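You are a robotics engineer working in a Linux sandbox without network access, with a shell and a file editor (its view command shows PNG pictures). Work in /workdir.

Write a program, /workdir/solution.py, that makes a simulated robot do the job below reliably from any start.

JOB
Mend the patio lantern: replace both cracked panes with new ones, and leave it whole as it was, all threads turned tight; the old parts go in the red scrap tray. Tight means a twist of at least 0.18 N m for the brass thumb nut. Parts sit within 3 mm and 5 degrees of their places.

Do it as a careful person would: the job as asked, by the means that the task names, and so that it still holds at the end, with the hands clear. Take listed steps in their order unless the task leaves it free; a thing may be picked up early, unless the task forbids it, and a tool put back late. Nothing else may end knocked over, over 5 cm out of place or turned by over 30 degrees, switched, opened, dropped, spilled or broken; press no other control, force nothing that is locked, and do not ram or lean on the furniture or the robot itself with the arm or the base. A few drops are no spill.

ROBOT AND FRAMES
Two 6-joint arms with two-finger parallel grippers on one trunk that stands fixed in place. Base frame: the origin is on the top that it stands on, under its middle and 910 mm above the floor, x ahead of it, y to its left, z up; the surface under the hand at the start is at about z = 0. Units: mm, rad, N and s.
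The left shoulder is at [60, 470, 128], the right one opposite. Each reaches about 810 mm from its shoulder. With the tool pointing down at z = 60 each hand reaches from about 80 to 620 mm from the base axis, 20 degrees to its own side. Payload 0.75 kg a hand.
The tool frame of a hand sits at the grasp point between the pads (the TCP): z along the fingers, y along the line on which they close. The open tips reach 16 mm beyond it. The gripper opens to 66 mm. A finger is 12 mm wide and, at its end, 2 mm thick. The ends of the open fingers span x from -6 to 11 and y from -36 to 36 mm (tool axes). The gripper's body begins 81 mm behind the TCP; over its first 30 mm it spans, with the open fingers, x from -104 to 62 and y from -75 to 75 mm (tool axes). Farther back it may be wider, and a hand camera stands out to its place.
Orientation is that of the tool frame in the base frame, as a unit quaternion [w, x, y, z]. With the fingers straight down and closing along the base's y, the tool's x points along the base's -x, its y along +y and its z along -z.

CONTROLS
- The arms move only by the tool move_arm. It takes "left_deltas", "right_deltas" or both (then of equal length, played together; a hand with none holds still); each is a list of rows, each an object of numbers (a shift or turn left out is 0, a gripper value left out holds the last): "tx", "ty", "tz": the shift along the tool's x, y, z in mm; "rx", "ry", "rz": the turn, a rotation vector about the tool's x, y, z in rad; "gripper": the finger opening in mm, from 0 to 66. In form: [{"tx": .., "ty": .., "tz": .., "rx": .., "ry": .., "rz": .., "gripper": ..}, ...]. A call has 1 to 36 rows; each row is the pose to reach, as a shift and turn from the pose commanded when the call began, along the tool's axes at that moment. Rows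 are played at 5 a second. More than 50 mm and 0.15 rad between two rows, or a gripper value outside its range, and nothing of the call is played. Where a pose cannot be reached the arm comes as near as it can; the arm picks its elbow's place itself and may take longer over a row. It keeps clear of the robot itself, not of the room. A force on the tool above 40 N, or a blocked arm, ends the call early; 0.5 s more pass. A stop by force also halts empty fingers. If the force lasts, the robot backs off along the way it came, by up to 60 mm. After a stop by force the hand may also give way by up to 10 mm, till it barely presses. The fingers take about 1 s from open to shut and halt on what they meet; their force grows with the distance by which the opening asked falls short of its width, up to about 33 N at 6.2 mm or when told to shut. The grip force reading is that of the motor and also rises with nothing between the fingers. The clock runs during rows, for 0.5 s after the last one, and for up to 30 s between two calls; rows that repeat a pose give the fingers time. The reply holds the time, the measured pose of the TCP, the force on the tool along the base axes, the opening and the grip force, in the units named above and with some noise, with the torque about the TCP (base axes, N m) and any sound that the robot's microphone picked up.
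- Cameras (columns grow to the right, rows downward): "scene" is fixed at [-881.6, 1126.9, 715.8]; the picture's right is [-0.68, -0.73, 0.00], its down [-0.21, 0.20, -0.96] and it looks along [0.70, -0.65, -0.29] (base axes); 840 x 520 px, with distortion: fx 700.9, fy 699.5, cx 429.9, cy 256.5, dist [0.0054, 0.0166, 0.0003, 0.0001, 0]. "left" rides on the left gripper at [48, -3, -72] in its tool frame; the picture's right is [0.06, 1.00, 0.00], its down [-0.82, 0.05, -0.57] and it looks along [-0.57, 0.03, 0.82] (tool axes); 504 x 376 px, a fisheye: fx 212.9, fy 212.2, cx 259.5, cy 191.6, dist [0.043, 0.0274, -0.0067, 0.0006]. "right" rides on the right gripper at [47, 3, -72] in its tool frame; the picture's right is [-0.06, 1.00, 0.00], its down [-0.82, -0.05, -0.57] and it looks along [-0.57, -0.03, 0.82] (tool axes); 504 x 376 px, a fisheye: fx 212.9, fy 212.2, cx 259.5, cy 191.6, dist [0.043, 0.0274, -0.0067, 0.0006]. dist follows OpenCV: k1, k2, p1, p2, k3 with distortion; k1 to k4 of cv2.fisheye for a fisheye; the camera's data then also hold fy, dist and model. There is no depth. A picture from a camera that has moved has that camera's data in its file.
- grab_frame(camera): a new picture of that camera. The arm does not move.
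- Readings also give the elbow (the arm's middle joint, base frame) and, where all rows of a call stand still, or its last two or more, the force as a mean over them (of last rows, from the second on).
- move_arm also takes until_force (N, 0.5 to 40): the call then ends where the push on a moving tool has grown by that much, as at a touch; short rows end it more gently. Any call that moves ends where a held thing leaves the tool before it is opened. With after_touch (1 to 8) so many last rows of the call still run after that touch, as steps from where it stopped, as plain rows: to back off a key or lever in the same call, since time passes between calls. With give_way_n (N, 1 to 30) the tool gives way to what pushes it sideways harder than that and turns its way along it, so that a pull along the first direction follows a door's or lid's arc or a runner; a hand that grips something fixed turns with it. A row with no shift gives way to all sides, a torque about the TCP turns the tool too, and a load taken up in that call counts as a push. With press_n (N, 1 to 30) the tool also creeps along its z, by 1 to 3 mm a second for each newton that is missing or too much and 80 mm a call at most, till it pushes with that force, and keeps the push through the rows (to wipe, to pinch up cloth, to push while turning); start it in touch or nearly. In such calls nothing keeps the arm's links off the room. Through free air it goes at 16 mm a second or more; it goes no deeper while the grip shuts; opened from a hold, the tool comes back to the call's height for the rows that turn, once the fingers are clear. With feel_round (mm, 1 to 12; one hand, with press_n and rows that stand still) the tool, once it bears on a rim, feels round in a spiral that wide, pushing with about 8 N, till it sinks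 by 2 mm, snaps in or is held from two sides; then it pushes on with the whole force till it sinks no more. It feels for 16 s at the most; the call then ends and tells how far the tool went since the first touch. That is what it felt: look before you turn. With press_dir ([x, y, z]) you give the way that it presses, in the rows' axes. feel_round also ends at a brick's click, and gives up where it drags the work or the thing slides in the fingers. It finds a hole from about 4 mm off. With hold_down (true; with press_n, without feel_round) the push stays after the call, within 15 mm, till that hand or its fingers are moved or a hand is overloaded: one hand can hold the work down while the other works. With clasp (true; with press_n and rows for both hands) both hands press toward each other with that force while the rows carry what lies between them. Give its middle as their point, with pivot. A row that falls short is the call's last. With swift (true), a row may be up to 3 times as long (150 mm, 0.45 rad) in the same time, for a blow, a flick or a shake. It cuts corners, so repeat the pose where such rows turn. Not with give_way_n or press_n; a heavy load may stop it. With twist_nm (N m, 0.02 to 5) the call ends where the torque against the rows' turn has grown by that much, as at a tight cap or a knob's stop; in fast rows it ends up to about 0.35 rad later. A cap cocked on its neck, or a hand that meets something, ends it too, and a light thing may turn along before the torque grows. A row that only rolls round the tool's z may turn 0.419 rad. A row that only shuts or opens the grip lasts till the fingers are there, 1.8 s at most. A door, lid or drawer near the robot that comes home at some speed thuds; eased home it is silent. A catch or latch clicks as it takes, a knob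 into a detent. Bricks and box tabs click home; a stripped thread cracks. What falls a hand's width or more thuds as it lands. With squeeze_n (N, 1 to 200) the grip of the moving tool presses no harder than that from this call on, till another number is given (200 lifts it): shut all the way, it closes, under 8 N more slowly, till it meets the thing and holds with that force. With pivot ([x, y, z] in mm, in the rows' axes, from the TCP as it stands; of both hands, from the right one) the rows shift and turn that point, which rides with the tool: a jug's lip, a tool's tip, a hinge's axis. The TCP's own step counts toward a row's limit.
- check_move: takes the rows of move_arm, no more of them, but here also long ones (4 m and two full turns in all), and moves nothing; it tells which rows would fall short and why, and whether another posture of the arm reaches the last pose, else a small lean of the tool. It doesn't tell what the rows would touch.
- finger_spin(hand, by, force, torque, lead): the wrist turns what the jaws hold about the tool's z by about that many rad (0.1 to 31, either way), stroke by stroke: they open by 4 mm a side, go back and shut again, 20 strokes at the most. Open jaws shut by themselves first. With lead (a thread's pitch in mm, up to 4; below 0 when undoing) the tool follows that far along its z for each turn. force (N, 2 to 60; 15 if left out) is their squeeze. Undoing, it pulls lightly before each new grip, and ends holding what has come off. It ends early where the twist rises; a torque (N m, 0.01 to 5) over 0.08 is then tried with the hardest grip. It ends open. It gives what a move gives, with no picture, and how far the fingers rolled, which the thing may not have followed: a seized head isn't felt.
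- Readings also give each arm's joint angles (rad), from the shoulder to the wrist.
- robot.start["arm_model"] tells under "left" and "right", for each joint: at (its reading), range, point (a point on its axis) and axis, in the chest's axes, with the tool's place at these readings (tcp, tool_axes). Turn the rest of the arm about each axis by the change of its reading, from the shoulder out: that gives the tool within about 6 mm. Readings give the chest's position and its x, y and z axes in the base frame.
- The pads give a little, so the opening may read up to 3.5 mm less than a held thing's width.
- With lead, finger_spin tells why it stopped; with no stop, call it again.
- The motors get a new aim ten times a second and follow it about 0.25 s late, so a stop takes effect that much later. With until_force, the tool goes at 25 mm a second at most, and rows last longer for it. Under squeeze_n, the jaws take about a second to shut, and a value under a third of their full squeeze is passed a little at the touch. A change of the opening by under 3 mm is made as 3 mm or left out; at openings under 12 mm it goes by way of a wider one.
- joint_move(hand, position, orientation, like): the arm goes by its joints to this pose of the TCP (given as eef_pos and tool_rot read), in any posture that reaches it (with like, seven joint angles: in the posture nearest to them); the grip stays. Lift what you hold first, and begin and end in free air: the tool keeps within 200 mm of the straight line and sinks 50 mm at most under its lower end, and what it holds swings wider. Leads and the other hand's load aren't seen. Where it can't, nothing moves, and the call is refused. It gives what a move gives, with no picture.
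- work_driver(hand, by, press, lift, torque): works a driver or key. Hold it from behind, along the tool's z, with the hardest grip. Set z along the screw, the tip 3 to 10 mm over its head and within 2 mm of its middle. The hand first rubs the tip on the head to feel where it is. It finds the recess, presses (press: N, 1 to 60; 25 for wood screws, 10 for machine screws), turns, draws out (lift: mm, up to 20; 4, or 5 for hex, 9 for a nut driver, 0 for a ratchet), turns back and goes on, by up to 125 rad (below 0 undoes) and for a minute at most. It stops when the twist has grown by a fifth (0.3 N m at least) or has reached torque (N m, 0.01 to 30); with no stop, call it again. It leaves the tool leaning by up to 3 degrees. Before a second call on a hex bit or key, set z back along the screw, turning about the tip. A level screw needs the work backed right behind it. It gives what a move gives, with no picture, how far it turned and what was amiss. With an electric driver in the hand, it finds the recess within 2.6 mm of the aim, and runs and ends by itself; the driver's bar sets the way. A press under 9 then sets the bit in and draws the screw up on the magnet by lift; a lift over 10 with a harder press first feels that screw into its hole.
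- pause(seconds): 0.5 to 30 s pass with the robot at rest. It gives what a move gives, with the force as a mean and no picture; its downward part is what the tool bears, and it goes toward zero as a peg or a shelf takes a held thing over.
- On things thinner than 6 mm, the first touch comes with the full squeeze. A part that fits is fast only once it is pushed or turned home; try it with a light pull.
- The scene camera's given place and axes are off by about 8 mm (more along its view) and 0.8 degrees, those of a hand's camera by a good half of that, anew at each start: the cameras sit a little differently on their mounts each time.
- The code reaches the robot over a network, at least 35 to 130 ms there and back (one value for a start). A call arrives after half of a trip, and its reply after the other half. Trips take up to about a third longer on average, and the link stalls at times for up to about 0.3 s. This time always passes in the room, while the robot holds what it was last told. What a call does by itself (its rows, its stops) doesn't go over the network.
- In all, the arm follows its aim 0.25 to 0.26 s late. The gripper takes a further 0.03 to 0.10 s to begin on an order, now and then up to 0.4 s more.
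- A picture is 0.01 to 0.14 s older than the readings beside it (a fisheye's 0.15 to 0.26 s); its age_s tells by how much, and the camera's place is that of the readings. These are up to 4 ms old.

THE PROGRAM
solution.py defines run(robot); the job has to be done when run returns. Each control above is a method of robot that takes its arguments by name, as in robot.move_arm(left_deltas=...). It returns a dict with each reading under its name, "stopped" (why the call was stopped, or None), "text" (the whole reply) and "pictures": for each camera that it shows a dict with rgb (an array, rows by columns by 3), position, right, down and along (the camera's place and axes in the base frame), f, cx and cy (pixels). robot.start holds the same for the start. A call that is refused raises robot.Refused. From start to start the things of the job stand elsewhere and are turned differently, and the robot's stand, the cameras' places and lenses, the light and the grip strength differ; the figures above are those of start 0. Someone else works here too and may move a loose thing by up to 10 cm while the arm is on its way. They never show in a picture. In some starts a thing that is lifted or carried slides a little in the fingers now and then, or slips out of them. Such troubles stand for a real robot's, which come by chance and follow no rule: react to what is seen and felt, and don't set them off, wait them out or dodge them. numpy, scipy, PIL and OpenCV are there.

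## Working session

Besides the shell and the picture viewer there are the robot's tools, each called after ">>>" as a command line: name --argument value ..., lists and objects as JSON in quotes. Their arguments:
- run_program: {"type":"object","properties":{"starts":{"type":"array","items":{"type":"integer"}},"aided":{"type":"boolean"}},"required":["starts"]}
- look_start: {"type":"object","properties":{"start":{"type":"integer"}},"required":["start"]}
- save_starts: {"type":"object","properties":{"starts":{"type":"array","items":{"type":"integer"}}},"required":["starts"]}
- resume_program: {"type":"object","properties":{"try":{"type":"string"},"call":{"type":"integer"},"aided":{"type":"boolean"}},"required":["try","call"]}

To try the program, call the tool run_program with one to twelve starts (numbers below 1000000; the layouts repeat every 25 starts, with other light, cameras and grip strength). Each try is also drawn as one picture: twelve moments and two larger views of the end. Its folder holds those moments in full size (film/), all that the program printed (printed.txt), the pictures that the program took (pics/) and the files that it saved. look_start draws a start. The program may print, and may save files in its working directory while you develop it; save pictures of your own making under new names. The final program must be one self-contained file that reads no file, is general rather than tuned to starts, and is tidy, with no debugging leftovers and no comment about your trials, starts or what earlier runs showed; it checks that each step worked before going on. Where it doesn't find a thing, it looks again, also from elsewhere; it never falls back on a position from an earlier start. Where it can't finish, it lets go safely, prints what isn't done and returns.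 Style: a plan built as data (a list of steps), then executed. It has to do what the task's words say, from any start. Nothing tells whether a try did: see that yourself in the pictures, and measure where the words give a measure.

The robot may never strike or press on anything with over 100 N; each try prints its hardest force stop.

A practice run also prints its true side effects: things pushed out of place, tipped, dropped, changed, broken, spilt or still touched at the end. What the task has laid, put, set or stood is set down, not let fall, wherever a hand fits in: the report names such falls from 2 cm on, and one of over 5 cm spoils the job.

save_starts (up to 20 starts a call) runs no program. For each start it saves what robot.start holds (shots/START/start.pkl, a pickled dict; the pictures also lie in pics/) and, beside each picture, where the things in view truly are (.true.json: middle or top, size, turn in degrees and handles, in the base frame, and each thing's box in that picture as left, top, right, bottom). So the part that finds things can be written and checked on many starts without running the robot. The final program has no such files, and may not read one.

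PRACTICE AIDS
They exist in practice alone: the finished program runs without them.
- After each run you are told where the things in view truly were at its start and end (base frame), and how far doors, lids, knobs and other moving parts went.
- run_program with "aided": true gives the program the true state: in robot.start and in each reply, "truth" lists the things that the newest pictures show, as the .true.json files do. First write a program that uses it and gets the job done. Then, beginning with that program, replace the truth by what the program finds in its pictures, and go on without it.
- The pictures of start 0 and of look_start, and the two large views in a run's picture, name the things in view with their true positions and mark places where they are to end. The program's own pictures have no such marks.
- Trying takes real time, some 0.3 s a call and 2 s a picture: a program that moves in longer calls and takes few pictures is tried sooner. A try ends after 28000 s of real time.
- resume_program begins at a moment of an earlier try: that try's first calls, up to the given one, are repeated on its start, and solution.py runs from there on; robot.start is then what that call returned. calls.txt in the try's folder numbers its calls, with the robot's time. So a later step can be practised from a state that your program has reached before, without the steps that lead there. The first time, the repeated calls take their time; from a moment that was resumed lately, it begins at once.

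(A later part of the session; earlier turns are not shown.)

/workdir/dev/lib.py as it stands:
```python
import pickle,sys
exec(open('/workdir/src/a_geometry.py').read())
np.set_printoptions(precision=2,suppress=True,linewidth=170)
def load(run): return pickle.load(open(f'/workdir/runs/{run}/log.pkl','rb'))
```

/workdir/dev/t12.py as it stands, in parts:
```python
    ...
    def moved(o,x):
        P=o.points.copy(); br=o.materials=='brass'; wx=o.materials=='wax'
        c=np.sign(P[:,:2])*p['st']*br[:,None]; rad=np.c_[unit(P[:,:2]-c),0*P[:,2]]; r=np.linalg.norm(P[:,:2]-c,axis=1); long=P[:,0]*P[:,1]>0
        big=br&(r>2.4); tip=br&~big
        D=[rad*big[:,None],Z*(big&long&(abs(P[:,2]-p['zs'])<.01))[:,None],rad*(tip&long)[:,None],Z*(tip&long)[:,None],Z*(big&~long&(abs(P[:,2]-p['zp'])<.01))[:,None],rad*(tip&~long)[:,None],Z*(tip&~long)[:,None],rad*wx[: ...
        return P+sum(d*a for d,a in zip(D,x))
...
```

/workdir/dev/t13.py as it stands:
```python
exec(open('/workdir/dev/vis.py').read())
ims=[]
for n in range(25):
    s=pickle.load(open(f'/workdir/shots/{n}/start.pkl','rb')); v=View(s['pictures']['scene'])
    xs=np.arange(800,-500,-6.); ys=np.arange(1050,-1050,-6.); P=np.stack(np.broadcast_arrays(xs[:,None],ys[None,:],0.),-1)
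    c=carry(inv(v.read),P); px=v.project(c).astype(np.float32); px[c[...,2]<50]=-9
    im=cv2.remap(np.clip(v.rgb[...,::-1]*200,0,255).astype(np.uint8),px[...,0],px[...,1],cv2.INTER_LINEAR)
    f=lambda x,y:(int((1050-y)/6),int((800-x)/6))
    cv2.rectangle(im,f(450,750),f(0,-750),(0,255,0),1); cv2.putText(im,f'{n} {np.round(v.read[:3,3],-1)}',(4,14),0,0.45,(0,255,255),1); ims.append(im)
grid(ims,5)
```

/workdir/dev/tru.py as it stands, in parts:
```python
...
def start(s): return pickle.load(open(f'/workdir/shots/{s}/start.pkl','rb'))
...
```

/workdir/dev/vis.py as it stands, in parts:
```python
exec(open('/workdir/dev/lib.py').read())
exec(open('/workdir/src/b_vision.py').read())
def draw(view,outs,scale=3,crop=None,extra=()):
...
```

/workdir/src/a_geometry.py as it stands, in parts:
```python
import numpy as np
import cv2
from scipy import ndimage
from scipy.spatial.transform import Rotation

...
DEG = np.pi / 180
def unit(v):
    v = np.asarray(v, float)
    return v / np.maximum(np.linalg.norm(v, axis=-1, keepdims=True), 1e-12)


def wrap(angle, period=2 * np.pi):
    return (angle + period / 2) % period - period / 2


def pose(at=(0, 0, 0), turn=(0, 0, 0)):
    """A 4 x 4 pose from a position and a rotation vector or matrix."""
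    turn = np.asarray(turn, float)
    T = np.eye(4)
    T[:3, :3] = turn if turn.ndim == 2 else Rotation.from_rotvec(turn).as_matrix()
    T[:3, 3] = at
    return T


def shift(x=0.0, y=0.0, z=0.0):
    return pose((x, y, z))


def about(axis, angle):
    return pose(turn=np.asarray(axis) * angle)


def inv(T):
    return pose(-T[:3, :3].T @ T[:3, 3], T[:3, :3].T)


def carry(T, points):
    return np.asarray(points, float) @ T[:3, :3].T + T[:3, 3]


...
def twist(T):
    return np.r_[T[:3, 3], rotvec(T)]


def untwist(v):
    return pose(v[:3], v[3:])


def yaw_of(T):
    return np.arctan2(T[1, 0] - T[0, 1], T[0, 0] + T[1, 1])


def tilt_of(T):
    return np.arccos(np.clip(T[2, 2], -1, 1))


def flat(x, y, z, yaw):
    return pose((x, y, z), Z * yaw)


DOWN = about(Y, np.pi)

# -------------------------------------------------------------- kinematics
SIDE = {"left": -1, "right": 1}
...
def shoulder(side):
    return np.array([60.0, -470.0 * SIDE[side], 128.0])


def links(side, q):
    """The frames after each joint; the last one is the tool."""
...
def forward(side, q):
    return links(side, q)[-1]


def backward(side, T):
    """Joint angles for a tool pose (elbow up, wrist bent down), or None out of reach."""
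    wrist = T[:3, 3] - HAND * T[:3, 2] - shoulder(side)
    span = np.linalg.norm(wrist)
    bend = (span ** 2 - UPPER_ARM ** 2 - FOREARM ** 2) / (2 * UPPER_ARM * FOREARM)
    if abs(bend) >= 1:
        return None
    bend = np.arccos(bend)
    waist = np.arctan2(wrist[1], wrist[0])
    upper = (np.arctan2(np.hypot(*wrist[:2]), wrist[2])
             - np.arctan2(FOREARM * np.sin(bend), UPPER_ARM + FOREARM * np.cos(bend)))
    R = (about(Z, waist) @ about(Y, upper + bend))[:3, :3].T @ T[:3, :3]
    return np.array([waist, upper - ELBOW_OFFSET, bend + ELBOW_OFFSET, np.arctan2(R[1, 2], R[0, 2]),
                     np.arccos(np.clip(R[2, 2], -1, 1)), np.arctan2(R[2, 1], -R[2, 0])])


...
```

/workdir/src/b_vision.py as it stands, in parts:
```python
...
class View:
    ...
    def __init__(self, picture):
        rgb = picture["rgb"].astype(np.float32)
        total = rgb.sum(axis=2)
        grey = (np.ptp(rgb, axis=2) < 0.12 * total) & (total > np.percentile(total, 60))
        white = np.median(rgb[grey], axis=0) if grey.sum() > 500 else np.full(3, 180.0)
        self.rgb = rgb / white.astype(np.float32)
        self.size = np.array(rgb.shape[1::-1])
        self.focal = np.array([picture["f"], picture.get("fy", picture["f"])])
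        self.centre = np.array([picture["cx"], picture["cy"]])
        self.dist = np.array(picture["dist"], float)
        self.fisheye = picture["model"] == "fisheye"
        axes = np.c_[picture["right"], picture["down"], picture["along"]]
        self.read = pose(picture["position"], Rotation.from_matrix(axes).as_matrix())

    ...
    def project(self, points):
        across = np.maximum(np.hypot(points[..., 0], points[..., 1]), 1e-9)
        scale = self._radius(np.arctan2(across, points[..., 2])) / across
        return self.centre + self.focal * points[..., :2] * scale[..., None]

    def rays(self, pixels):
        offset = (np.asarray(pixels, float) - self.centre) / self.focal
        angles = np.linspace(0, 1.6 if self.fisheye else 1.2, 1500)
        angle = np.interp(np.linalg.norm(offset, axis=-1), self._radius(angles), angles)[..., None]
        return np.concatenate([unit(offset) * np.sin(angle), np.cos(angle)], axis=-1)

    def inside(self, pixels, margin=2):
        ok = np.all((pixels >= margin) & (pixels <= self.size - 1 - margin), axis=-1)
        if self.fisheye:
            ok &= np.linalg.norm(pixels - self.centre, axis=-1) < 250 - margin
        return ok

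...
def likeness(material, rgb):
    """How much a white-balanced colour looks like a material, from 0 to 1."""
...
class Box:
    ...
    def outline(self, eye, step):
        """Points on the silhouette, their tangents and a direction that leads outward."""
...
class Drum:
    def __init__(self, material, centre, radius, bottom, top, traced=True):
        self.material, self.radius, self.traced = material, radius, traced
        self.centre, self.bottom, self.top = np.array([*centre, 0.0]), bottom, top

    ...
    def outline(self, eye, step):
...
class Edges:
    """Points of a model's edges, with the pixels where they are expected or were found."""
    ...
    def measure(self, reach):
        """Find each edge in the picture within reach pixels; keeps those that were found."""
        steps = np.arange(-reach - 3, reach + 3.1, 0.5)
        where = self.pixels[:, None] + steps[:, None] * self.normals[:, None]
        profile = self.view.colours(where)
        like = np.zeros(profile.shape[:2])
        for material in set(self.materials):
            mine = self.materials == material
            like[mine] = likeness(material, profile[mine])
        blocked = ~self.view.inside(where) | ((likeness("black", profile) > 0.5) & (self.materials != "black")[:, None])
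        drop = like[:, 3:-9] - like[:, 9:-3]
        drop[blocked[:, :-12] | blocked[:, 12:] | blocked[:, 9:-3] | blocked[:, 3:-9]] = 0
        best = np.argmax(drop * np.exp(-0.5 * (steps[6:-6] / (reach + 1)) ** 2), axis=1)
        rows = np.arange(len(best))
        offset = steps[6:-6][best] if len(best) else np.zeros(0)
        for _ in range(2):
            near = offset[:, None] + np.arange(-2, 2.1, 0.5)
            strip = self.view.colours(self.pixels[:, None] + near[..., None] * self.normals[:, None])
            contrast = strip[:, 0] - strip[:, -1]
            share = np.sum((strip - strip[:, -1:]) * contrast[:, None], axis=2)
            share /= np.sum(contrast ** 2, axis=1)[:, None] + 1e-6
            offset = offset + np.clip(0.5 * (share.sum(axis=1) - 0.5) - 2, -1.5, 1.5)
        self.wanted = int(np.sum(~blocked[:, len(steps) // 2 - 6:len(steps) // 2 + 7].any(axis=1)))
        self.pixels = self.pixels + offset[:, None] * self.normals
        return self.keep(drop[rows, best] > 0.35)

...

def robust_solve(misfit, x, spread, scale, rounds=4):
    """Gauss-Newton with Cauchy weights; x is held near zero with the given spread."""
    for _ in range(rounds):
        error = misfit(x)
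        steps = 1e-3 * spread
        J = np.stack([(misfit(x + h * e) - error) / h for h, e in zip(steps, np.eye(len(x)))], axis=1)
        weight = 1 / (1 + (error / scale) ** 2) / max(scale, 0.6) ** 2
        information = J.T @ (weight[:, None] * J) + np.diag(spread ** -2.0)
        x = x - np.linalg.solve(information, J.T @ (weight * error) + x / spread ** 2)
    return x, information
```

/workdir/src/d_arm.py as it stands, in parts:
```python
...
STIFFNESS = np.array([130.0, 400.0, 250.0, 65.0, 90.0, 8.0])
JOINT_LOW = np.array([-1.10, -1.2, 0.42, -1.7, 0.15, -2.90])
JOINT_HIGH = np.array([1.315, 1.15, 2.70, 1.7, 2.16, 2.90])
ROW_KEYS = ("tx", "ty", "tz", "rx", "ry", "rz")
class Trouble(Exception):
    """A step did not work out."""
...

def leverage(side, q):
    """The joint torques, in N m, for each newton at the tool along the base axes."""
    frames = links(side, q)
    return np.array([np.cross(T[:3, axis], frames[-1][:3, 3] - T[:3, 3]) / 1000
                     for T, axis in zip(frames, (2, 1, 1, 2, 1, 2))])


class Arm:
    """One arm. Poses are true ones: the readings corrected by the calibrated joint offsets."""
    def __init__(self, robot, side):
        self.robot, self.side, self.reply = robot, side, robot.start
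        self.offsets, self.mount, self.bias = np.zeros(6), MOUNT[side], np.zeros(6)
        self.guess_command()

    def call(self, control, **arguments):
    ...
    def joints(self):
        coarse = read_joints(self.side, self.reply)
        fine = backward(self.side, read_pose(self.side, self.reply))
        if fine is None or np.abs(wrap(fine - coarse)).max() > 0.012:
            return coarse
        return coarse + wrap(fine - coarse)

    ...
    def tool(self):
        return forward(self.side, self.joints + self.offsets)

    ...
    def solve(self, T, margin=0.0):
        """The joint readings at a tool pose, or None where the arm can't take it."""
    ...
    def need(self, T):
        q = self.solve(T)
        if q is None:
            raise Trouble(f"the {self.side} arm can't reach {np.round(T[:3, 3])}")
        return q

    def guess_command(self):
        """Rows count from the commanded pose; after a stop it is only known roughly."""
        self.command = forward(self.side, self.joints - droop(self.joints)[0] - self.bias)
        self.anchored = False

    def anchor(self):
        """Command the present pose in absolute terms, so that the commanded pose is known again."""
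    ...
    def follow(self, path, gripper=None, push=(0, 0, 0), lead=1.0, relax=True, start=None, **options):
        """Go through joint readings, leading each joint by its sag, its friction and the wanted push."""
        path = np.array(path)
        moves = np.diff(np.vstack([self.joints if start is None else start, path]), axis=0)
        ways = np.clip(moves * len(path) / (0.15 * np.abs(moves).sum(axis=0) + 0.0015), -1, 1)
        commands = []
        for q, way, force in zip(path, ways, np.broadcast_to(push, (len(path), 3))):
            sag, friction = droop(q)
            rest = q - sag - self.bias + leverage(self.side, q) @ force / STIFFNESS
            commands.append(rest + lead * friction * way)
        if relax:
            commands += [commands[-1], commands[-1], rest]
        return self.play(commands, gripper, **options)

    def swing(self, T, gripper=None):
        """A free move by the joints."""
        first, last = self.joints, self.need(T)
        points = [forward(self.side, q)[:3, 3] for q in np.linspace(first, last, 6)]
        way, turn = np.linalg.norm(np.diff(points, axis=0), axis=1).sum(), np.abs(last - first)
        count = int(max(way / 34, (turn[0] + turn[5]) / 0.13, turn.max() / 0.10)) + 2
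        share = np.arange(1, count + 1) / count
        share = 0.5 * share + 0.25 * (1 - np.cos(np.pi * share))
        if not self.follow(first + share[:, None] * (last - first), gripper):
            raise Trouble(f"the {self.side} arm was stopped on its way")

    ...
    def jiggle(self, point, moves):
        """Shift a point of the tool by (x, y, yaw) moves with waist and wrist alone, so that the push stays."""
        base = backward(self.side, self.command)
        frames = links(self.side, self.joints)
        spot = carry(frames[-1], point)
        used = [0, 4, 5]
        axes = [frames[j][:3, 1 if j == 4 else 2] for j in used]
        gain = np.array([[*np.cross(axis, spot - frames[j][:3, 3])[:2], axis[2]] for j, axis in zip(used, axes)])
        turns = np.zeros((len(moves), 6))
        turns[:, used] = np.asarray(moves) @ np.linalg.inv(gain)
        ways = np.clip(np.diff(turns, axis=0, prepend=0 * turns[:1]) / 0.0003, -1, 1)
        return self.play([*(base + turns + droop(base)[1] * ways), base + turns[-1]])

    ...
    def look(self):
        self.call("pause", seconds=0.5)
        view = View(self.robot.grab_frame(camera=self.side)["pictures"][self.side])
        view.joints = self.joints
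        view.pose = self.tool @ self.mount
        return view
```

View /workdir/dev/m.png

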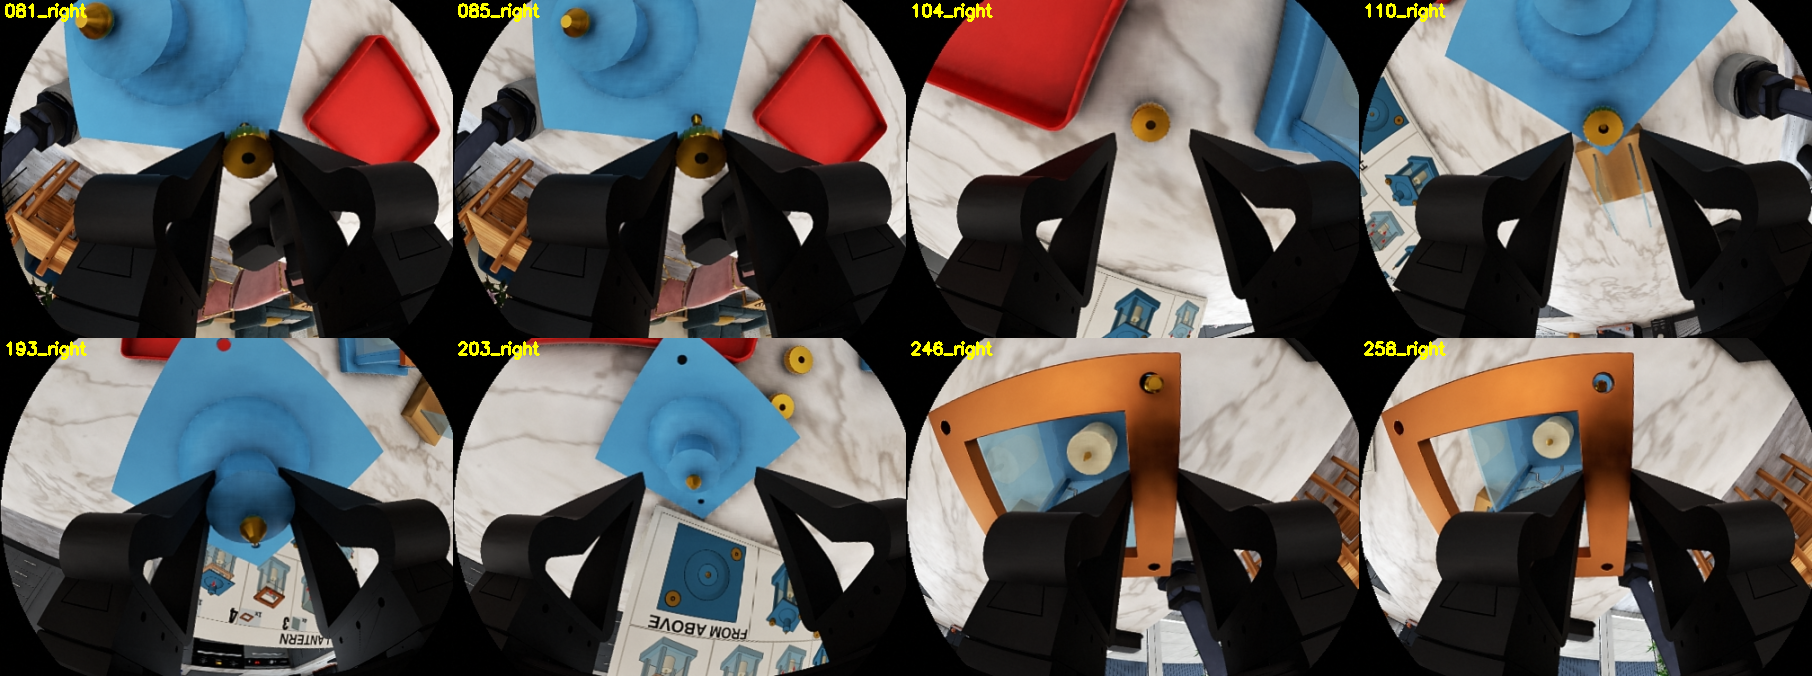

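```bash
cd /workdir && python3 - <<'EOF'
s=open('src/a_geometry.py').read()
s=s.replace('''import numpy as np
import cv2
from scipy import ndimage
''','''"""Mend the patio lantern: open it, swap the two cracked panes, close it and tighten its nuts."""
from collections import namedtuple
from itertools import product

import cv2
import numpy as np
from scipy import ndimage
''')
s=s.replace("Rotation.from_rotvec(turn).as_matrix()\n    T[:3, 3] = at","cv2.Rodrigues(turn)[0]\n    T[:3, 3] = at")
s=s.replace('''def inv(T):''','''def around(point, axis, angle):
    """A turn about an axis through a point."""
    return pose(point) @ about(axis, angle) @ pose(-np.asarray(point))


def inv(T):''')
s=s.replace('''DOWN = about(Y, np.pi)
''','''def levelled(T, focus):
    """The upright pose that keeps one point of a body where it is."""
    turn = about(Z, yaw_of(T))
    return pose(carry(T, focus) - carry(turn, focus)) @ turn


def apart(A, B, point=(0, 0, 0)):
    return np.linalg.norm(carry(A, point) - carry(B, point))


DOWN = about(Y, np.pi)
''')
s=s.replace('''def backward(side, T):''','''def screws(side, q, point):
    """For each joint, how a point of the hand shifts and turns with it."""
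    frames = np.array(links(side, q))
    axes = frames[np.arange(6), :3, [2, 1, 1, 2, 1, 2]]
    return np.c_[np.cross(axes, point - frames[:, :3, 3]), axes]


def backward(side, T):''')
open('src/a_geometry.py','w').write(s)

s=open('src/b_vision.py').read()
s=s.replace('''        self.read = pose(picture["position"], Rotation.from_matrix(axes).as_matrix())''','''        self.pose = pose(picture["position"], Rotation.from_matrix(axes).as_matrix())''')
s=s.replace('''        self.wanted = int(np.sum(~blocked[:, len(steps) // 2 - 6:len(steps) // 2 + 7].any(axis=1)))
''','''        self.wanted = self.materials[~blocked[:, len(steps) // 2 - 6:len(steps) // 2 + 7].any(axis=1)]
''')
s=s.replace('''def robust_solve(misfit, x, spread, scale, rounds=4):
    """Gauss-Newton with Cauchy weights; x is held near zero with the given spread."""''','''def robust_solve(misfit, x, spread, scale, noise, rounds=4):
    """Gauss-Newton with Cauchy weights; x is held near zero with the given spread."""''')
s=s.replace("/ max(scale, 0.6) ** 2","/ noise ** 2")
s+='''

Fit = namedtuple("Fit", "pose covariance quality count")


def fit(view, T, solids, spread, focus, others=(), reaches=(12, 6, 3, 2)):
    """Refine a body's pose in the camera frame by its edges; spread is the doubt about T at the focus."""
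    def place(x):
        return T @ pose(focus) @ untwist(x) @ pose(-np.asarray(focus))

    x, spread = np.zeros(6), np.array(spread, float)
    for reach in reaches:
        edges = outline(view, place(x), solids, others).measure(reach)
        if len(edges.points) < 12:
            return Fit(T, np.diag(spread ** 2), 0.0, 0)
        x, information = robust_solve(lambda x: edges.misfit(place(x)), x, spread,
                                      max(reach / 5, 0.4), max(reach / 2, 1.0), 3)
    good = edges.materials[np.abs(edges.misfit(place(x))) < 1.0]
    kinds, wanted = np.unique(edges.wanted, return_counts=True)
    shares = [min(np.sum(good == kind) / count, 1) for kind, count in zip(kinds, wanted)]
    quality = np.average(shares, weights=np.sqrt(wanted)) if len(kinds) and np.all(np.abs(x) < 4 * spread) else 0.0
    return Fit(place(x), np.linalg.inv(information), quality, len(good))


def search(view, seeds, solids, period, window):
    """Likely poses of an upright body near some seed poses, best first, by the contrast along its outline."""
    maps = {kind: cv2.GaussianBlur(likeness(kind, view.rgb), (0, 0), 1.5)
            for kind in {solid.material for solid in solids if solid.traced}}
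    dark = cv2.dilate((likeness("black", view.rgb) > 0.5).astype(np.uint8), np.ones((5, 5), np.uint8))
    moves = np.array([(x, y, 0) for x, y in product(np.linspace(-window, window, 15), repeat=2)])
    scored = []
    for seed, yaw in product(seeds, np.arange(0, period, 12 * DEG) if period else [0.0]):
        T = seed @ about(Z, yaw)
        edges = outline(view, inv(view.pose) @ T, solids, spacing=5)
        pixels = view.project(carry(inv(view.pose), carry(T, edges.points) + moves[:, None]))
        probes = pixels + np.array([-3.5, 3.5])[:, None, None, None] * edges.normals
        column, row = np.moveaxis(np.clip(np.rint(probes), 0, view.size - 1).astype(int), -1, 0)
        seen = view.inside(probes).all(axis=0) & ~dark[row, column].any(axis=0)
        contrast = np.zeros(seen.shape)
        for kind, like in maps.items():
            inner, outer = like[row, column]
            contrast += (inner - outer) * seen * (edges.materials == kind)
        score = contrast.sum(axis=1) / (seen.sum(axis=1) + 12)
        scored.append((score.max(), pose(moves[score.argmax()]) @ T))
    return [T for score, T in sorted(scored, key=lambda entry: -entry[0]) if score > 0.15]


def blobs(view, material, height):
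    """Where patches of a material lie, if they are at this height: position and width in mm."""
    mask = cv2.morphologyEx((likeness(material, view.rgb) > 0.5).astype(np.uint8), cv2.MORPH_OPEN, np.ones((3, 3)))
    _, _, stats, centres = cv2.connectedComponentsWithStats(mask)
    for area, centre in sorted(zip(stats[1:, 4], centres[1:]), key=lambda entry: -entry[0]):
        ray = view.pose[:3, :3] @ view.rays(centre)
        if ray[2] < -0.25:
            distance = (height - view.pose[2, 3]) / ray[2]
            yield view.pose[:3, 3] + distance * ray, np.sqrt(area) * distance / view.focal[0]
'''
open('src/b_vision.py','w').write(s)
EOF
sed -i 's/v\.read/v.pose/g' dev/t13.py
cat > src/c_models.py <<'EOF'

# -------------------------------------------------------------------- models

STUD, STUD_TIP, POST_TOP = 52.5, 170.0, 143.0
PANE_HALF, PANE_HEIGHT, PANE_FLOOR = 46.5, 113.0, 28.0
SLOT_FLOOR, TRAY_FLOOR, NUT_TOP = 8.0, 4.0, 17.0
CORNERS = np.array([(1, 1), (-1, 1), (-1, -1), (1, -1)])

# Where each part belongs in the lantern; a pane's frame is at the middle of its lower edge, with x along it.
SEATS = {"frame": shift(z=143), "roof": shift(z=153),
         "first nut": shift(STUD, STUD, 157), "second nut": shift(-STUD, -STUD, 157)}
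WINDOWS = [about(Z, k * np.pi / 2) @ shift(0, -50, PANE_FLOOR) for k in range(4)]
SLOTS = [shift(0, y, SLOT_FLOOR) for y in (-25, 25)]


def body_solids(at):
    solids = [Box("blue", at + (-70, -70, 0), at + (70, 70, 28), 2), Drum("wax", at, 21.05, 28, 73)]
    for x, y in CORNERS:
        post = at + (50 * x, 50 * y, 0)
        solids += [Box("blue", post + (-7, -7, 28), post + (7, 7, POST_TOP), traced=False),
                   Drum("brass", at + (STUD * x, STUD * y, 0), 2.92, POST_TOP, 168.7 if x == y else 149)]
    return solids


def frame_solids(at):
    bars = [((-64, -64), (64, -42)), ((-64, 42), (64, 64)), ((-64, -42), (-42, 42)), ((42, -42), (64, 42))]
    return [Box("copper", at + (*low, 0), at + (*high, 10)) for low, high in bars]


def roof_solids(at):
    return [Box("blue", at + (-74, -74, 0), at + (74, 74, 4)), Drum("blue", at, 17, 4, 57, traced=False)]


def nut_solids(at):
    return [Drum("brass", at, 13, NUT_TOP - 0.1, NUT_TOP), Drum("knurl", at, 12.9, 5, NUT_TOP - 0.1, traced=False)]


def tray_solids(at):
    return [Box("red", at + (-120, -85, 0), at + (120, 85, 30))]


def block_solids(at):
    return [Box("wood", at + (-60, -55, 0), at + (60, 55, 34))]


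# colour and height are those of the patch that gives a thing away; period is the turn that leaves it the same.
Kind = namedtuple("Kind", "solids colour height width period hull")
NUT = Kind(nut_solids, "brass", 12, 26, 0, [(13, 13, 0, 17)])
KINDS = {"lantern": Kind(body_solids, "blue", 110, 150, np.pi, [(70, 70, 0, 28), (57, 57, 28, 170)]),
         "frame": Kind(frame_solids, "copper", 8, 100, np.pi / 2, [(64, 64, 0, 10)]),
         "roof": Kind(roof_solids, "blue", 10, 148, np.pi / 2, [(74, 74, 0, 4), (42, 42, 4, 20), (17, 17, 20, 72)]),
         "first nut": NUT, "second nut": NUT,
         "tray": Kind(tray_solids, "red", 18, 200, np.pi, [(120, 85, 0, 30)]),
         "block": Kind(block_solids, "wood", 25, 115, np.pi, [(60, 55, 0, 34), (47, 31, 34, 121)])}

MOUNT = {"left": pose((47.5, -2.97, -71.55), (-0.4908, -0.4614, 1.4590)),
         "right": pose((47.4, 2.97, -71.40), (-0.4687, -0.4980, 1.5733))}
FINGER_LINES = [((8.68, 2.85, 12.29), (16.47, 19.69, -26.26), (1, 1, 0.3), 14),
                ((6.51, 0.02, 14.45), (0.0, -0.06, 14.21), (0, -1, 1), 5),
                ((-2.64, 0.29, 10.99), (-19.16, 4.92, -34.98), (-1, -1, 0), 16)]


def finger_edges(view, T, opening):
    parts = []
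    for first, last, out, count in FINGER_LINES:
        for mirror in np.array([[1, -1, 1], [1, 1, 1]]):
            points = (np.linspace(first, last, count) + Y * opening / 2) * mirror
            parts.append((points, np.tile(unit(points[-1] - points[0]), (count, 1)),
                          np.tile(unit(out) * mirror, (count, 1))))
    points, tangents, outward = (np.concatenate(a) for a in zip(*parts))
    return Edges(view, T, points, tangents, outward, ["black"] * len(points))


def fit_mount(side, views):
    """The camera's pose in the tool frame, from pictures of the fingers at several openings."""
    def tool_in_camera(x):
        return inv(MOUNT[side] @ untwist(x))

    x = np.zeros(6)
    for reach in (30, 20, 12, 6, 3, 2):
        found = [finger_edges(view, tool_in_camera(x), view.opening).measure(reach) for view in views]
        x, _ = robust_solve(lambda x: np.concatenate([edges.misfit(tool_in_camera(x)) for edges in found]), x,
                            np.array([5, 5, 5, 0.006, 0.006, 0.006]), max(reach / 5, 0.3), max(reach / 5, 0.6))
    return inv(tool_in_camera(x))
EOF
python3 - <<'EOF'
s=open('/workdir/src/b_vision.py').read()
s=s.replace('''    def __init__(self, material, centre, radius, bottom, top, traced=True):
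        self.material, self.radius, self.traced = material, radius, traced
        self.centre, self.bottom, self.top = np.array([*centre, 0.0]), bottom, top''','''    def __init__(self, material, at, radius, bottom, top, traced=True):
        self.material, self.radius, self.traced = material, radius, traced
        self.centre, self.bottom, self.top = at * (1.0, 1.0, 0.0), at[2] + bottom, at[2] + top''')
open('/workdir/src/b_vision.py','w').write(s)
s=open('/workdir/src/d_arm.py').read()
s=s.replace('''def leverage(side, q):
    """The joint torques, in N m, for each newton at the tool along the base axes."""
    frames = links(side, q)
    return np.array([np.cross(T[:3, axis], frames[-1][:3, 3] - T[:3, 3]) / 1000
                     for T, axis in zip(frames, (2, 1, 1, 2, 1, 2))])


''','')
s=s.replace('''        self.offsets, self.mount, self.bias = np.zeros(6), MOUNT[side], np.zeros(6)
''','''        self.offsets, self.mount, self.bias = np.zeros(6), MOUNT[side], np.zeros(6)
        self.load = None
''')
s=s.replace('''            rest = q - sag - self.bias + leverage(self.side, q) @ force / STIFFNESS
''','''            levers = screws(self.side, q, forward(self.side, q)[:3, 3])[:, :3] / 1000
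            rest = q - sag - self.bias + levers @ (force + Z * weight) / STIFFNESS
''')
s=s.replace('''        commands = []
        for q, way''','''        commands, weight = [], self.load.weight if self.load else 0.0
        for q, way''')
s=s.replace('''    def swing(self, T, gripper=None):
        """A free move by the joints."""
        first, last = self.joints, self.need(T)
''','''    def swing(self, last, gripper=None):
        """A free move to these joint readings."""
        if not self.anchored:
            self.anchor()
        first = self.joints
''')
s=s.replace('''        frames = links(self.side, self.joints)
        spot = carry(frames[-1], point)
        used = [0, 4, 5]
        axes = [frames[j][:3, 1 if j == 4 else 2] for j in used]
        gain = np.array([[*np.cross(axis, spot - frames[j][:3, 3])[:2], axis[2]] for j, axis in zip(used, axes)])
''','''        used = [0, 4, 5]
        gain = screws(self.side, self.joints + self.offsets, carry(self.tool, point))[used][:, [0, 1, 5]]
''')
s=s.replace('''        view.joints = self.joints
        view.pose = self.tool @ self.mount
''','''        view.arm, view.joints, view.opening, view.pose = self, self.joints, self.opening, self.tool @ self.mount
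''')
s=s.replace('''    def guess_command(self):''','''    def raised(self, T, rise):
        """A pose above T, leaning toward the shoulder about its lowest point as far as the reach needs."""
        foot = carry(T, Z * (self.load.hang if self.load else 0.0))
        axis = unit(np.cross(Z, shoulder(self.side) - foot))
        poses = (shift(z=rise) @ around(foot, axis, lean) @ T for lean in np.arange(0, 0.9, 0.03))
        return next((P for P in poses if self.reaches(P)), None)

    def reaches(self, T):
        q = self.solve(T)
        return q is not None and q[2] > JOINT_LOW[2] + 0.08

    def guess_command(self):''')
s=s.replace("JOINT_LOW = np.array([-1.10, -1.2, 0.42, -1.7, 0.15, -2.90])","JOINT_LOW = np.array([-1.10, -1.2, 0.42, -2.0, 0.30, -2.90])").replace("JOINT_HIGH = np.array([1.315, 1.15, 2.70, 1.7, 2.16, 2.90])","JOINT_HIGH = np.array([1.315, 1.15, 2.70, 2.0, 2.16, 2.90])")
open('/workdir/src/d_arm.py','w').write(s)
EOF
cat > src/e_world.py <<'EOF'

# --------------------------------------------------------------------- world

FINGER_BALLS = np.array([(3, 1, 9, 5), (1, 4, -6, 9), (0, 8, -26, 16), (0, 14, -50, 24)], float)
HAND_BALLS = np.array([(x, y, -96, 15) for x in np.linspace(-89, 47, 5) for y in np.linspace(-60, 60, 5)]
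                      + [(50, 0, -80, 24), (0, 0, -150, 50), (0, 0, -200, 45)])
FIXTURES = [(shift(-30, 0, 0), (45, 45, 0, 300)), (shift(10, 480, 0), (125, 115, 0, 90)),
            (shift(10, -480, 0), (125, 115, 0, 90)), (shift(745, 0, 0), (200, 900, 0, 280))]
TABLE = (np.eye(4), (2000, 2000, -50, 0))
UNSEEN = (np.eye(4), (2000, 2000, 0, 235))
WORK_AREA = np.array([(-20, -760), (560, 760)])

Load = namedtuple("Load", "name balls hang weight")
Sighting = namedtuple("Sighting", "view name stay fit focus")


def box_gap(points, T, hull):
    """Signed distance of points from a box (half widths, bottom, top) at pose T."""
    half_x, half_y, bottom, top = hull
    out = np.abs(carry(inv(T), points) - (0, 0, (bottom + top) / 2)) - (half_x, half_y, (top - bottom) / 2)
    return np.linalg.norm(np.maximum(out, 0), axis=-1) + np.minimum(out.max(axis=-1), 0)


def arm_balls(arm, q, opening):
    """Balls (x, y, z, radius) that cover forearm, hand and load."""
    frames = links(arm.side, q + arm.offsets)
    finger = FINGER_BALLS + (0, opening / 2, 0, 0)
    local = np.vstack([finger, finger * (1, -1, 1, 1), HAND_BALLS] + ([arm.load.balls] if arm.load else []))
    forearm = np.linspace(frames[2][:3, 3], frames[4][:3, 3], 5)
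    return np.vstack([np.c_[carry(frames[-1], local[:, :3]), local[:, 3]], np.c_[forearm, np.full(5, 40.0)]])


class World:
    """The two arms and what is known about the things on the table."""

    def __init__(self, robot):
        self.robot = robot
        self.arms = [Arm(robot, side) for side in SIDE]
        self.poses = {}
        self.mounted = set(SEATS)
        self.stocked = {0, 1}
        self.sightings = []
        self.doubt = (25, 25, 20, 0.08, 0.08, 0.1)

    def other(self, arm):
        return self.arms[arm is self.arms[0]]

    def solids(self, name):
        solids = KINDS[name].solids(np.zeros(3))
        if name == "lantern":
            if "roof" in self.mounted:
                solids = [solids[0], Box("blue", (-60, -60, 28), (60, 60, 153), traced=False)]
            for part in sorted(self.mounted - ({"frame"} if "roof" in self.mounted else set())):
                solids += KINDS[part].solids(SEATS[part][:3, 3])
        if name == "block":
            solids += [Box("glass", SLOTS[k][:3, 3] + (-PANE_HALF, -4, 26), SLOTS[k][:3, 3] + (PANE_HALF, 4, 113),
                           traced=False) for k in self.stocked]
        return solids

    def others(self, view, *names):
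        """The bodies that may hide a thing in a view."""
        return [(inv(view.pose) @ T, self.solids(name)) for name, T in self.poses.items() if name not in names]

    def obstacles(self, skip=()):
        boxes = [TABLE, *FIXTURES] + ([] if {"lantern", "block", "tray"} <= set(self.poses) else [UNSEEN])
        placed = dict(self.poses)
        if "lantern" in placed:
            placed.update({part: placed["lantern"] @ SEATS[part] for part in self.mounted})
        return boxes + [(T, hull) for name, T in placed.items() if name not in skip for hull in KINDS[name].hull]

    def gaps(self, arm, postures, opening=None, obstacles=None):
        """How much room the arm has in each posture."""
        balls = np.array([arm_balls(arm, q, arm.opening if opening is None else opening) for q in postures])
        centres = balls[..., :3]
        gaps = [box_gap(centres, T, hull) for T, hull in obstacles or self.obstacles()]
        other = self.other(arm)
        theirs = arm_balls(other, other.joints, other.opening)
        gaps.append((np.linalg.norm(centres[:, :, None] - theirs[:, :3], axis=-1) - theirs[:, 3]).min(axis=-1))
        return (np.min(gaps, axis=0) - balls[..., 3]).min(axis=1)

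    def routes(self, arm, T):
        last = arm.need(T)
        yield [last]
        for rise in (45, 100, 170):
            up, over = (None if P is None else arm.need(P) for P in (arm.raised(arm.tool, rise), arm.raised(T, rise)))
            for route in ([up, last], [over, last], [up, over, last]):
                if all(q is not None for q in route):
                    yield route
            hubs = [np.array([q[0], -0.15, 1.25, 0.0, 2.04, q[5]]) for q in (arm.joints, last)]
            yield [q for q in (up, *hubs, over, last) if q is not None]

    def travel(self, arm, T, gripper=None):
        """Take the hand to a pose by the first route that keeps clear of everything."""
        opening = max(arm.opening, gripper or 0)
        best = None
        for route in self.routes(arm, T):
            stops = [arm.joints, *route]
            postures = np.vstack([np.linspace(a, b, 14) for a, b in zip(stops, stops[1:])])
            gaps = self.gaps(arm, postures, opening)
            points = np.array([forward(arm.side, q)[:3, 3] for q in postures])
            wanted = np.min([np.full(len(gaps), 25.0)] + [gaps[end] + 0.25 * np.linalg.norm(points - points[end], axis=1)
                                                          for end in (0, -1)], axis=0)
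            spare = (gaps - wanted).min()
            if best is None or spare > best[0]:
                best = spare, route
            if spare > -3:
                break
        if best[0] < -20:
            raise Trouble(f"the {arm.side} arm has no free way to {np.round(T[:3, 3])}")
        for q in best[1]:
            arm.swing(q, gripper)

    def rest(self, arm):
        """Draw an arm back to its own side."""
        if abs(arm.tool[1, 3]) < 400 or arm.tool[2, 3] < 300:
            self.travel(arm, pose(shoulder(arm.side) + (250, 0, 210)) @ DOWN)
EOF
cat > src/f_finding.py <<'EOF'

# ------------------------------------------------------------ finding things

SURE = (12, 12, 2.5, 0.012, 0.012, 0.06)
AIM = unit([-0.17, 0, 1])


def good(found, count=30):
    return found.quality > 0.6 and found.count >= count


def recognise(world, view, name, focus, reach=160):
    """Fit a thing in a view: at its last place, else at any patch of its colour within reach of that."""
    kind, last, solids = KINDS[name], world.poses.get(name), world.solids(name)
    others, least = world.others(view, name), 14 if kind is NUT else 40
    if last is not None:
        found = fit(view, inv(view.pose) @ last, solids, world.doubt, focus, others)
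        if good(found, least) and found.quality > 0.72:
            return found
    seeds = [flat(*at[:2], 0, 0 if last is None else yaw_of(last))
             for at, width in blobs(view, kind.colour, kind.height)
             if 0.3 < width / kind.width < 2.2 and np.all((WORK_AREA[0] < at[:2]) & (at[:2] < WORK_AREA[1]))
             and (last is None or np.linalg.norm(at[:2] - last[:2, 3]) < reach)]
    guesses = search(view, seeds[:4] + ([] if last is None else [last]), solids, kind.period, min(0.6 * kind.width, 63))
    if last is not None and kind.period:
        guesses = [T @ about(Z, wrap(yaw_of(T) - yaw_of(last), kind.period) + yaw_of(last) - yaw_of(T)) for T in guesses]
    fits = [fit(view, inv(view.pose) @ T, solids, world.doubt, focus, others, (16, 10, 6, 3, 2)) for T in guesses[:5]]
    return max((found for found in fits if good(found, least)), key=lambda found: found.quality, default=None)


def viewpoints(world, arm, target, distances, elevations, room):
    """Postures from which the hand's camera sees a target between its fingers."""
    postures = []
    aside = np.cross(Y, AIM)
    for distance, elevation in product(distances, np.array(elevations) * DEG):
        for azimuth in np.arange(0, 360, 30 if elevation < 1.5 else 360) * DEG:
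            toward = about(Z, azimuth) @ about(Y, np.pi / 2 + elevation)
            for roll in np.arange(0, 360, 45) * DEG:
                R = (toward @ about(Z, roll))[:3, :3] @ np.array([aside, Y, AIM])
                q = arm.solve(pose(target - distance * R @ AIM - R @ arm.mount[:3, 3], R), 0.02)
                if q is not None and abs(q[3]) < 1.3:
                    postures.append(q)
    if not postures:
        return []
    return [q for q, gap in zip(postures, world.gaps(arm, postures, 66)) if gap > room]


def look_from(world, arm, q, gripper=66):
    world.travel(arm, forward(arm.side, q + arm.offsets), None if arm.load else gripper)
    return arm.look()


def overviews(world, arm, target):
    """Views of a target from above, beginning with the handiest one and then from well apart."""
    postures = viewpoints(world, arm, target, (280, 350), (90, 70, 50), 35)
    used = []
    while postures and len(used) < 4:
        def cost(q):
            spacing = min((np.linalg.norm(q - p) for p in used), default=0)
            return 3 * tilt_of(forward(arm.side, q) @ DOWN) + 0.2 * np.linalg.norm(q - arm.joints) - min(spacing, 2)
        used.append(postures.pop(int(np.argmin([cost(q) for q in postures]))))
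        yield look_from(world, arm, used[-1])


def locate(world, arm, name, focus=(0, 0, 0), here=True):
    """Look at a thing and renew its pose; returns how far its focus was from where it was thought to be."""
    last = world.poses[name]

    def views():
        if here:
            yield arm.look()
        yield from overviews(world, arm, carry(last, Z * KINDS[name].height))

    for attempt, view in enumerate(views()):
        found = recognise(world, view, name, focus, 160 + 100 * max(attempt - 1, 0))
        if found:
            world.poses[name] = levelled(view.pose @ found.pose, focus)
            return apart(world.poses[name], last, focus) + (100 if attempt else 0)
    raise Trouble(f"the {name} is not to be seen")


# --------------------------------------------------------------- calibration

MIDDLE = {"lantern": Z * 150, "block": Z * 34, "tray": Z * 30}
JOINT_DOUBT = 0.04
POSE_NOISE = np.array([0.9, 0.9, 0.9, 0.004, 0.004, 0.004])


def calibrate(world):
    """Fit the joint offsets of both arms, and the places of the things, to all sightings; returns the misfits."""
    stays = {(s.name, s.stay): flat(*carry(s.view.pose @ s.fit.pose, s.focus)[:2], 0, yaw_of(s.view.pose @ s.fit.pose))
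             for s in world.sightings}
    weights = [np.linalg.cholesky(np.linalg.inv(s.fit.covariance + np.diag(POSE_NOISE ** 2))).T for s in world.sightings]

    def unpack(x):
        places = {stay: T @ flat(*d[:2], 0, d[2]) for (stay, T), d in zip(stays.items(), x[12:].reshape(-1, 3))}
        return dict(zip(world.arms, x[:12].reshape(2, 6))), places

    def misfit(x):
        offsets, places = unpack(x)
        errors = []
        for s, weight in zip(world.sightings, weights):
            camera = forward(s.view.arm.side, s.view.joints + offsets[s.view.arm]) @ s.view.arm.mount
            errors.append(weight @ twist(inv(camera @ s.fit.pose @ pose(s.focus)) @ places[s.name, s.stay] @ pose(s.focus)))
        return np.concatenate(errors)

    x = np.zeros(12 + 3 * len(stays))
    spread = np.r_[np.full(12, JOINT_DOUBT), np.tile([100, 100, 0.5], len(stays))]
    for scale in (30, 3):
        x, _ = robust_solve(misfit, x, spread, scale, 1.0, 3)
    offsets, places = unpack(x)
    for arm in world.arms:
        arm.offsets = offsets[arm]
    for s in world.sightings:
        s.view.pose = forward(s.view.arm.side, s.view.joints + s.view.arm.offsets) @ s.view.arm.mount
        world.poses[s.name] = places[s.name, s.stay]
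    return np.linalg.norm(misfit(x).reshape(-1, 6), axis=1)


def note(world, view, name):
    """Add a view of a thing to the calibration. A thing that doesn't agree with earlier views has been moved."""
    view.pose = forward(view.arm.side, view.joints + view.arm.offsets) @ view.arm.mount
    found = recognise(world, view, name, MIDDLE[name], 260)
    if found:
        stay = max((s.stay for s in world.sightings if s.name == name), default=0)
        world.sightings.append(Sighting(view, name, stay, found, MIDDLE[name]))
        if calibrate(world).max() > 12:
            world.sightings[-1] = world.sightings[-1]._replace(stay=stay + 1)
            if calibrate(world).max() > 12:
                world.sightings.pop()
                calibrate(world)
                return False
    return bool(found)


def most_telling(world, arm, postures):
    """The posture whose view of the lantern tells most about the arm's joint offsets."""
    target = carry(world.poses["lantern"], MIDDLE["lantern"])

    def information(q):
        J = np.vstack([screws(arm.side, q, target), np.eye(6)[[0, 1, 5]]]) / POSE_NOISE
        distance = np.linalg.norm(forward(arm.side, q)[:3, 3] - target)
        return J @ J.T / (1 + (distance / 150) ** 2)

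    known = np.diag(np.r_[np.full(6, JOINT_DOUBT), 100, 100, 1] ** -2.0)
    known = known + sum(information(s.view.joints) for s in world.sightings if s.view.arm is arm and s.name == "lantern")
    return int(np.argmax([np.linalg.slogdet(known + information(q))[1] for q in postures]))


def survey(world):
    """Find the lantern, the block and the tray, and learn how the arms and their cameras truly sit."""
    views = {arm: [] for arm in world.arms}
    stations = [(270, 190, 20, 66), (300, 200, 0, 40), (240, 330, 15, 22), (330, 130, 25, 66), (330, 420, 10, 66)]
    for count, (x, y, lean, opening) in enumerate(stations):
        for arm in sorted(world.arms, key=lambda arm: abs(arm.tool[1, 3])):
            if count < 3 or len(world.poses) < 3:
                world.travel(arm, shift(x, -y * SIDE[arm.side], 335) @ about(Y, lean * DEG) @ DOWN, opening)
                views[arm].append(arm.look())
    for arm in world.arms:
        arm.mount = fit_mount(arm.side, views[arm])
    for name in MIDDLE:
        for arm in world.arms:
            any(note(world, view, name) for view in views[arm])
    for arm in world.arms:
        world.rest(world.other(arm))
        postures = []
        for count in range(9):
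            seen = sum(s.view.arm is arm and s.name == "lantern" for s in world.sightings)
            if seen >= 7:
                break
            if count < 3:
                postures = viewpoints(world, arm, carry(world.poses["lantern"], Z * 125), (220, 280, 340),
                                      (90, 70, 55, 40), 40 if seen else 70)
            view = look_from(world, arm, postures.pop(most_telling(world, arm, postures)))
            views[arm].append(view)
            note(world, view, "lantern")
        arm.mount = fit_mount(arm.side, views[arm])
    calibrate(world)
EOF
cat > dev/wrap.py <<'EOF'

# ======================================================================= development wrapper
import pickle, time, traceback
np.set_printoptions(precision=2,suppress=True,linewidth=200)
OUT=open('out.txt','w',buffering=1)
def say(*a): print(*a,file=OUT)
class Log:
    def __init__(s,robot): s.r=robot; s.calls=[]; s.start=robot.start; s.Refused=robot.Refused; s.calls.append(('start',{},robot.start)); s.t=robot.start.get('t',0)
    def __getattr__(s,n):
        def f(**k):
            r=getattr(s.r,n)(**k); s.calls.append((n,k,r)); s.t=r.get('t',s.t)
            extra=[l for l in r['text'].split('\n') if not l.startswith(('t:','left_','right_','chest','left joints','right joints','taken'))]
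            if extra: say('   #',len(s.calls)-1,n,extra)
            return r
        return f
    def save(s): pickle.dump(s.calls,open('log.pkl','wb'))
LOG=None
def trace(name,show,owner=None):
    g=globals(); f=getattr(owner,name) if owner else g[name]
    def w(*a,**k):
        t=time.process_time(); r=f(*a,**k)
        m=show(r,*a,**k)
        if m is not None: say(f'[{len(LOG.calls)-1} t{LOG.t:.0f}] {name}',m,f'({time.process_time()-t:.1f}s)' if time.process_time()-t>1 else '')
        return r
    if owner: setattr(owner,name,w)
    else: g[name]=w
def P(T): return f'({T[0,3]:.1f},{T[1,3]:.1f},{T[2,3]:.1f} yaw {yaw_of(T)/DEG:.1f} tilt {tilt_of(T)/DEG:.1f})'
trace('recognise',lambda r,w,v,n,*a,**k:f'{v.arm.side} {n} '+('NONE' if r is None else f'{P(v.pose@r.pose)} q {r.quality:.2f} n {r.count}'))
trace('fit_mount',lambda r,s,v:f'{s} {twist(inv(MOUNT[s])@r)*[1,1,1,57,57,57]}')
def dump(world,path):
    d={k:v for k,v in world.__dict__.items() if k not in('robot','arms','sightings')}
    d={k:(('arm',v.side) if isinstance(v,Arm) else v) for k,v in d.items()}
    arms=[{k:(tuple(v) if isinstance(v,Load) else v) for k,v in a.__dict__.items() if k not in('robot',)} for a in world.arms]
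    for a in arms: a['reply']={k:v for k,v in a['reply'].items() if k!='pictures'}
    pickle.dump((d,arms),open(path,'wb'))
def undump(world,path):
    d,arms=pickle.load(open(path,'rb'))
    for a,s in zip(world.arms,arms):
        a.__dict__.update(s); a.load=Load(*a.load) if a.load else None
    for k,v in d.items(): setattr(world,k,[a for a in world.arms if a.side==v[1]][0] if isinstance(v,tuple) and v[:1]==('arm',) else v)
def run(robot):
    global LOG
    LOG=Log(robot)
    try: main(LOG)
    except Exception: say(traceback.format_exc()); raise
    finally: LOG.save()
EOF
cat > dev/mk.sh <<'EOF'
cd /workdir; cat src/[a-z]_*.py dev/wrap.py "$@" > solution.py
EOF
cat > dev/exp16.py <<'EOF'
def main(robot):
    w=World(robot); survey(w)
    say('misfit',calibrate(w))
    for a in w.arms: say(a.side,a.offsets/DEG)
    for n,T in w.poses.items(): say(n,P(T))
    dump(w,'survey.pkl')
    pickle.dump([(s.view.arm.side,s.view.joints,s.name,s.stay,tuple(s.fit),s.view.pose) for s in w.sightings],open('sightings.pkl','wb'))
EOF
sh dev/mk.sh dev/exp16.py; python3 -m pyflakes solution.py 2>/dev/null | head
```

```text
(no output)
```

>>> run_program --starts '[3]' --aided true

```text
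start 3: the program crashed; ended at 0 s after 0 calls; force stops 0; side effects: none; picture: runs/021_start3/film.png
truly, at the start (base frame, mm): patio lantern middle [299.0, 124.0, 85.0], turned 56.0 degrees; lantern pane middle [204.0, -126.0, 65.0], turned 63.0 degrees; lantern pane middle [157.0, -102.0, 65.0], turned 63.0 degrees; lantern pane middle [257.0, 153.0, 85.0], turned 56.0 degrees; lantern pane middle [270.0, 83.0, 85.0], turned 146.0 degrees; lantern frame middle [299.0, 124.0, 148.0], turned 56.0 degrees; lantern roof middle [299.0, 124.0, 189.0], turned 56.0 degrees; brass thumb nut middle [312.0, 51.0, 165.0], turned 56.0 degrees; brass thumb nut middle [285.0, 197.0, 165.0], turned 56.0 degrees; cracked pane middle [340.0, 96.0, 85.0], turned 56.0 degrees; cracked pane middle [327.0, 166.0, 85.0], turned 146.0 degrees; scrap tray top [258.0, 392.0, 4.0], turned 54.0 degrees; red scrap tray middle [258.0, 392.0, 15.0], turned 54.0 degrees
truly, at the end (base frame, mm): patio lantern middle [299.0, 124.0, 85.0], turned 56.0 degrees; lantern pane middle [204.0, -126.0, 65.0], turned 63.0 degrees; lantern pane middle [157.0, -102.0, 65.0], turned 63.0 degrees; lantern pane middle [257.0, 153.0, 85.0], turned 56.0 degrees; lantern pane middle [270.0, 83.0, 85.0], turned 146.0 degrees; lantern frame middle [299.0, 124.0, 148.0], turned 56.0 degrees; lantern roof middle [299.0, 124.0, 189.0], turned 56.0 degrees; brass thumb nut middle [312.0, 51.0, 165.0], turned 56.0 degrees; brass thumb nut middle [285.0, 197.0, 165.0], turned 56.0 degrees; cracked pane middle [340.0, 96.0, 85.0], turned 56.0 degrees; cracked pane middle [327.0, 166.0, 85.0], turned 146.0 degrees; scrap tray top [258.0, 392.0, 4.0], turned 54.0 degrees; red scrap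 tray middle [258.0, 392.0, 15.0], turned 54.0 degrees
Traceback (most recent call last):
  File "solution.py", line 1053, in run
    try: main(LOG)
         ~~~~^^^^^
  File "solution.py", line 1057, in main
    w=World(robot); survey(w)
                    ~~~~~~^^^
  File "solution.py", line 988, in survey
    world.travel(arm, shift(x, -y * SIDE[arm.side], 335) @ about(Y, lean * DEG) @ DOWN, opening)
    ~~~~~~~~~~~~^^^^^^^^^^^^^^^^^^^^^^^^^^^^^^^^^^^^^^^^^^^^^^^^^^^^^^^^^^^^^^^^^^^^^^^^^^^^^^^^
  File "solution.py", line 811, in travel
    for route in self.routes(arm, T):
                 ~~~~~~~~~~~^^^^^^^^
  File "solution.py", line 797, in routes
    last = arm.need(T)
  File "solution.py", line 585, in need
    raise Trouble(f"the {self.side} arm can't reach {np.round(T[:3, 3])}")
<run_path>.Trouble: the left arm can't reach [270. 190. 335.]
```

```bash
cd /workdir && cat runs/021_start3/out.txt | cut -c1-200
```

```text
Traceback (most recent call last):
  File "solution.py", line 1053, in run
    try: main(LOG)
         ~~~~^^^^^
  File "solution.py", line 1057, in main
    w=World(robot); survey(w)
                    ~~~~~~^^^
  File "solution.py", line 988, in survey
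    world.travel(arm, shift(x, -y * SIDE[arm.side], 335) @ about(Y, lean * DEG) @ DOWN, opening)
    ~~~~~~~~~~~~^^^^^^^^^^^^^^^^^^^^^^^^^^^^^^^^^^^^^^^^^^^^^^^^^^^^^^^^^^^^^^^^^^^^^^^^^^^^^^^^
  File "solution.py", line 811, in travel
    for route in self.routes(arm, T):
                 ~~~~~~~~~~~^^^^^^^^
  File "solution.py", line 797, in routes
    last = arm.need(T)
  File "solution.py", line 585, in need
    raise Trouble(f"the {self.side} arm can't reach {np.round(T[:3, 3])}")
<run_path>.Trouble: the left arm can't reach [270. 190. 335.]
```

```bash
cd /workdir && python3 - <<'EOF'
s=open('src/f_finding.py').read()
s=s.replace("[(270, 190, 20, 66), (300, 200, 0, 40), (240, 330, 15, 22), (330, 130, 25, 66), (330, 420, 10, 66)]","[(205, 190, 0, 66), (310, 200, 0, 40), (230, 320, 0, 22), (320, 150, 90, 66), (320, 420, 0, 66)]")
s=s.replace("(x, y, lean, opening)","(x, y, yaw, opening)")
s=s.replace("shift(x, -y * SIDE[arm.side], 335) @ about(Y, lean * DEG) @ DOWN, opening)","flat(x, -y * SIDE[arm.side], 325, yaw * DEG * SIDE[arm.side]) @ DOWN, opening)")
open('src/f_finding.py','w').write(s)
EOF
sh dev/mk.sh dev/exp16.py
```

```text
(no output)
```

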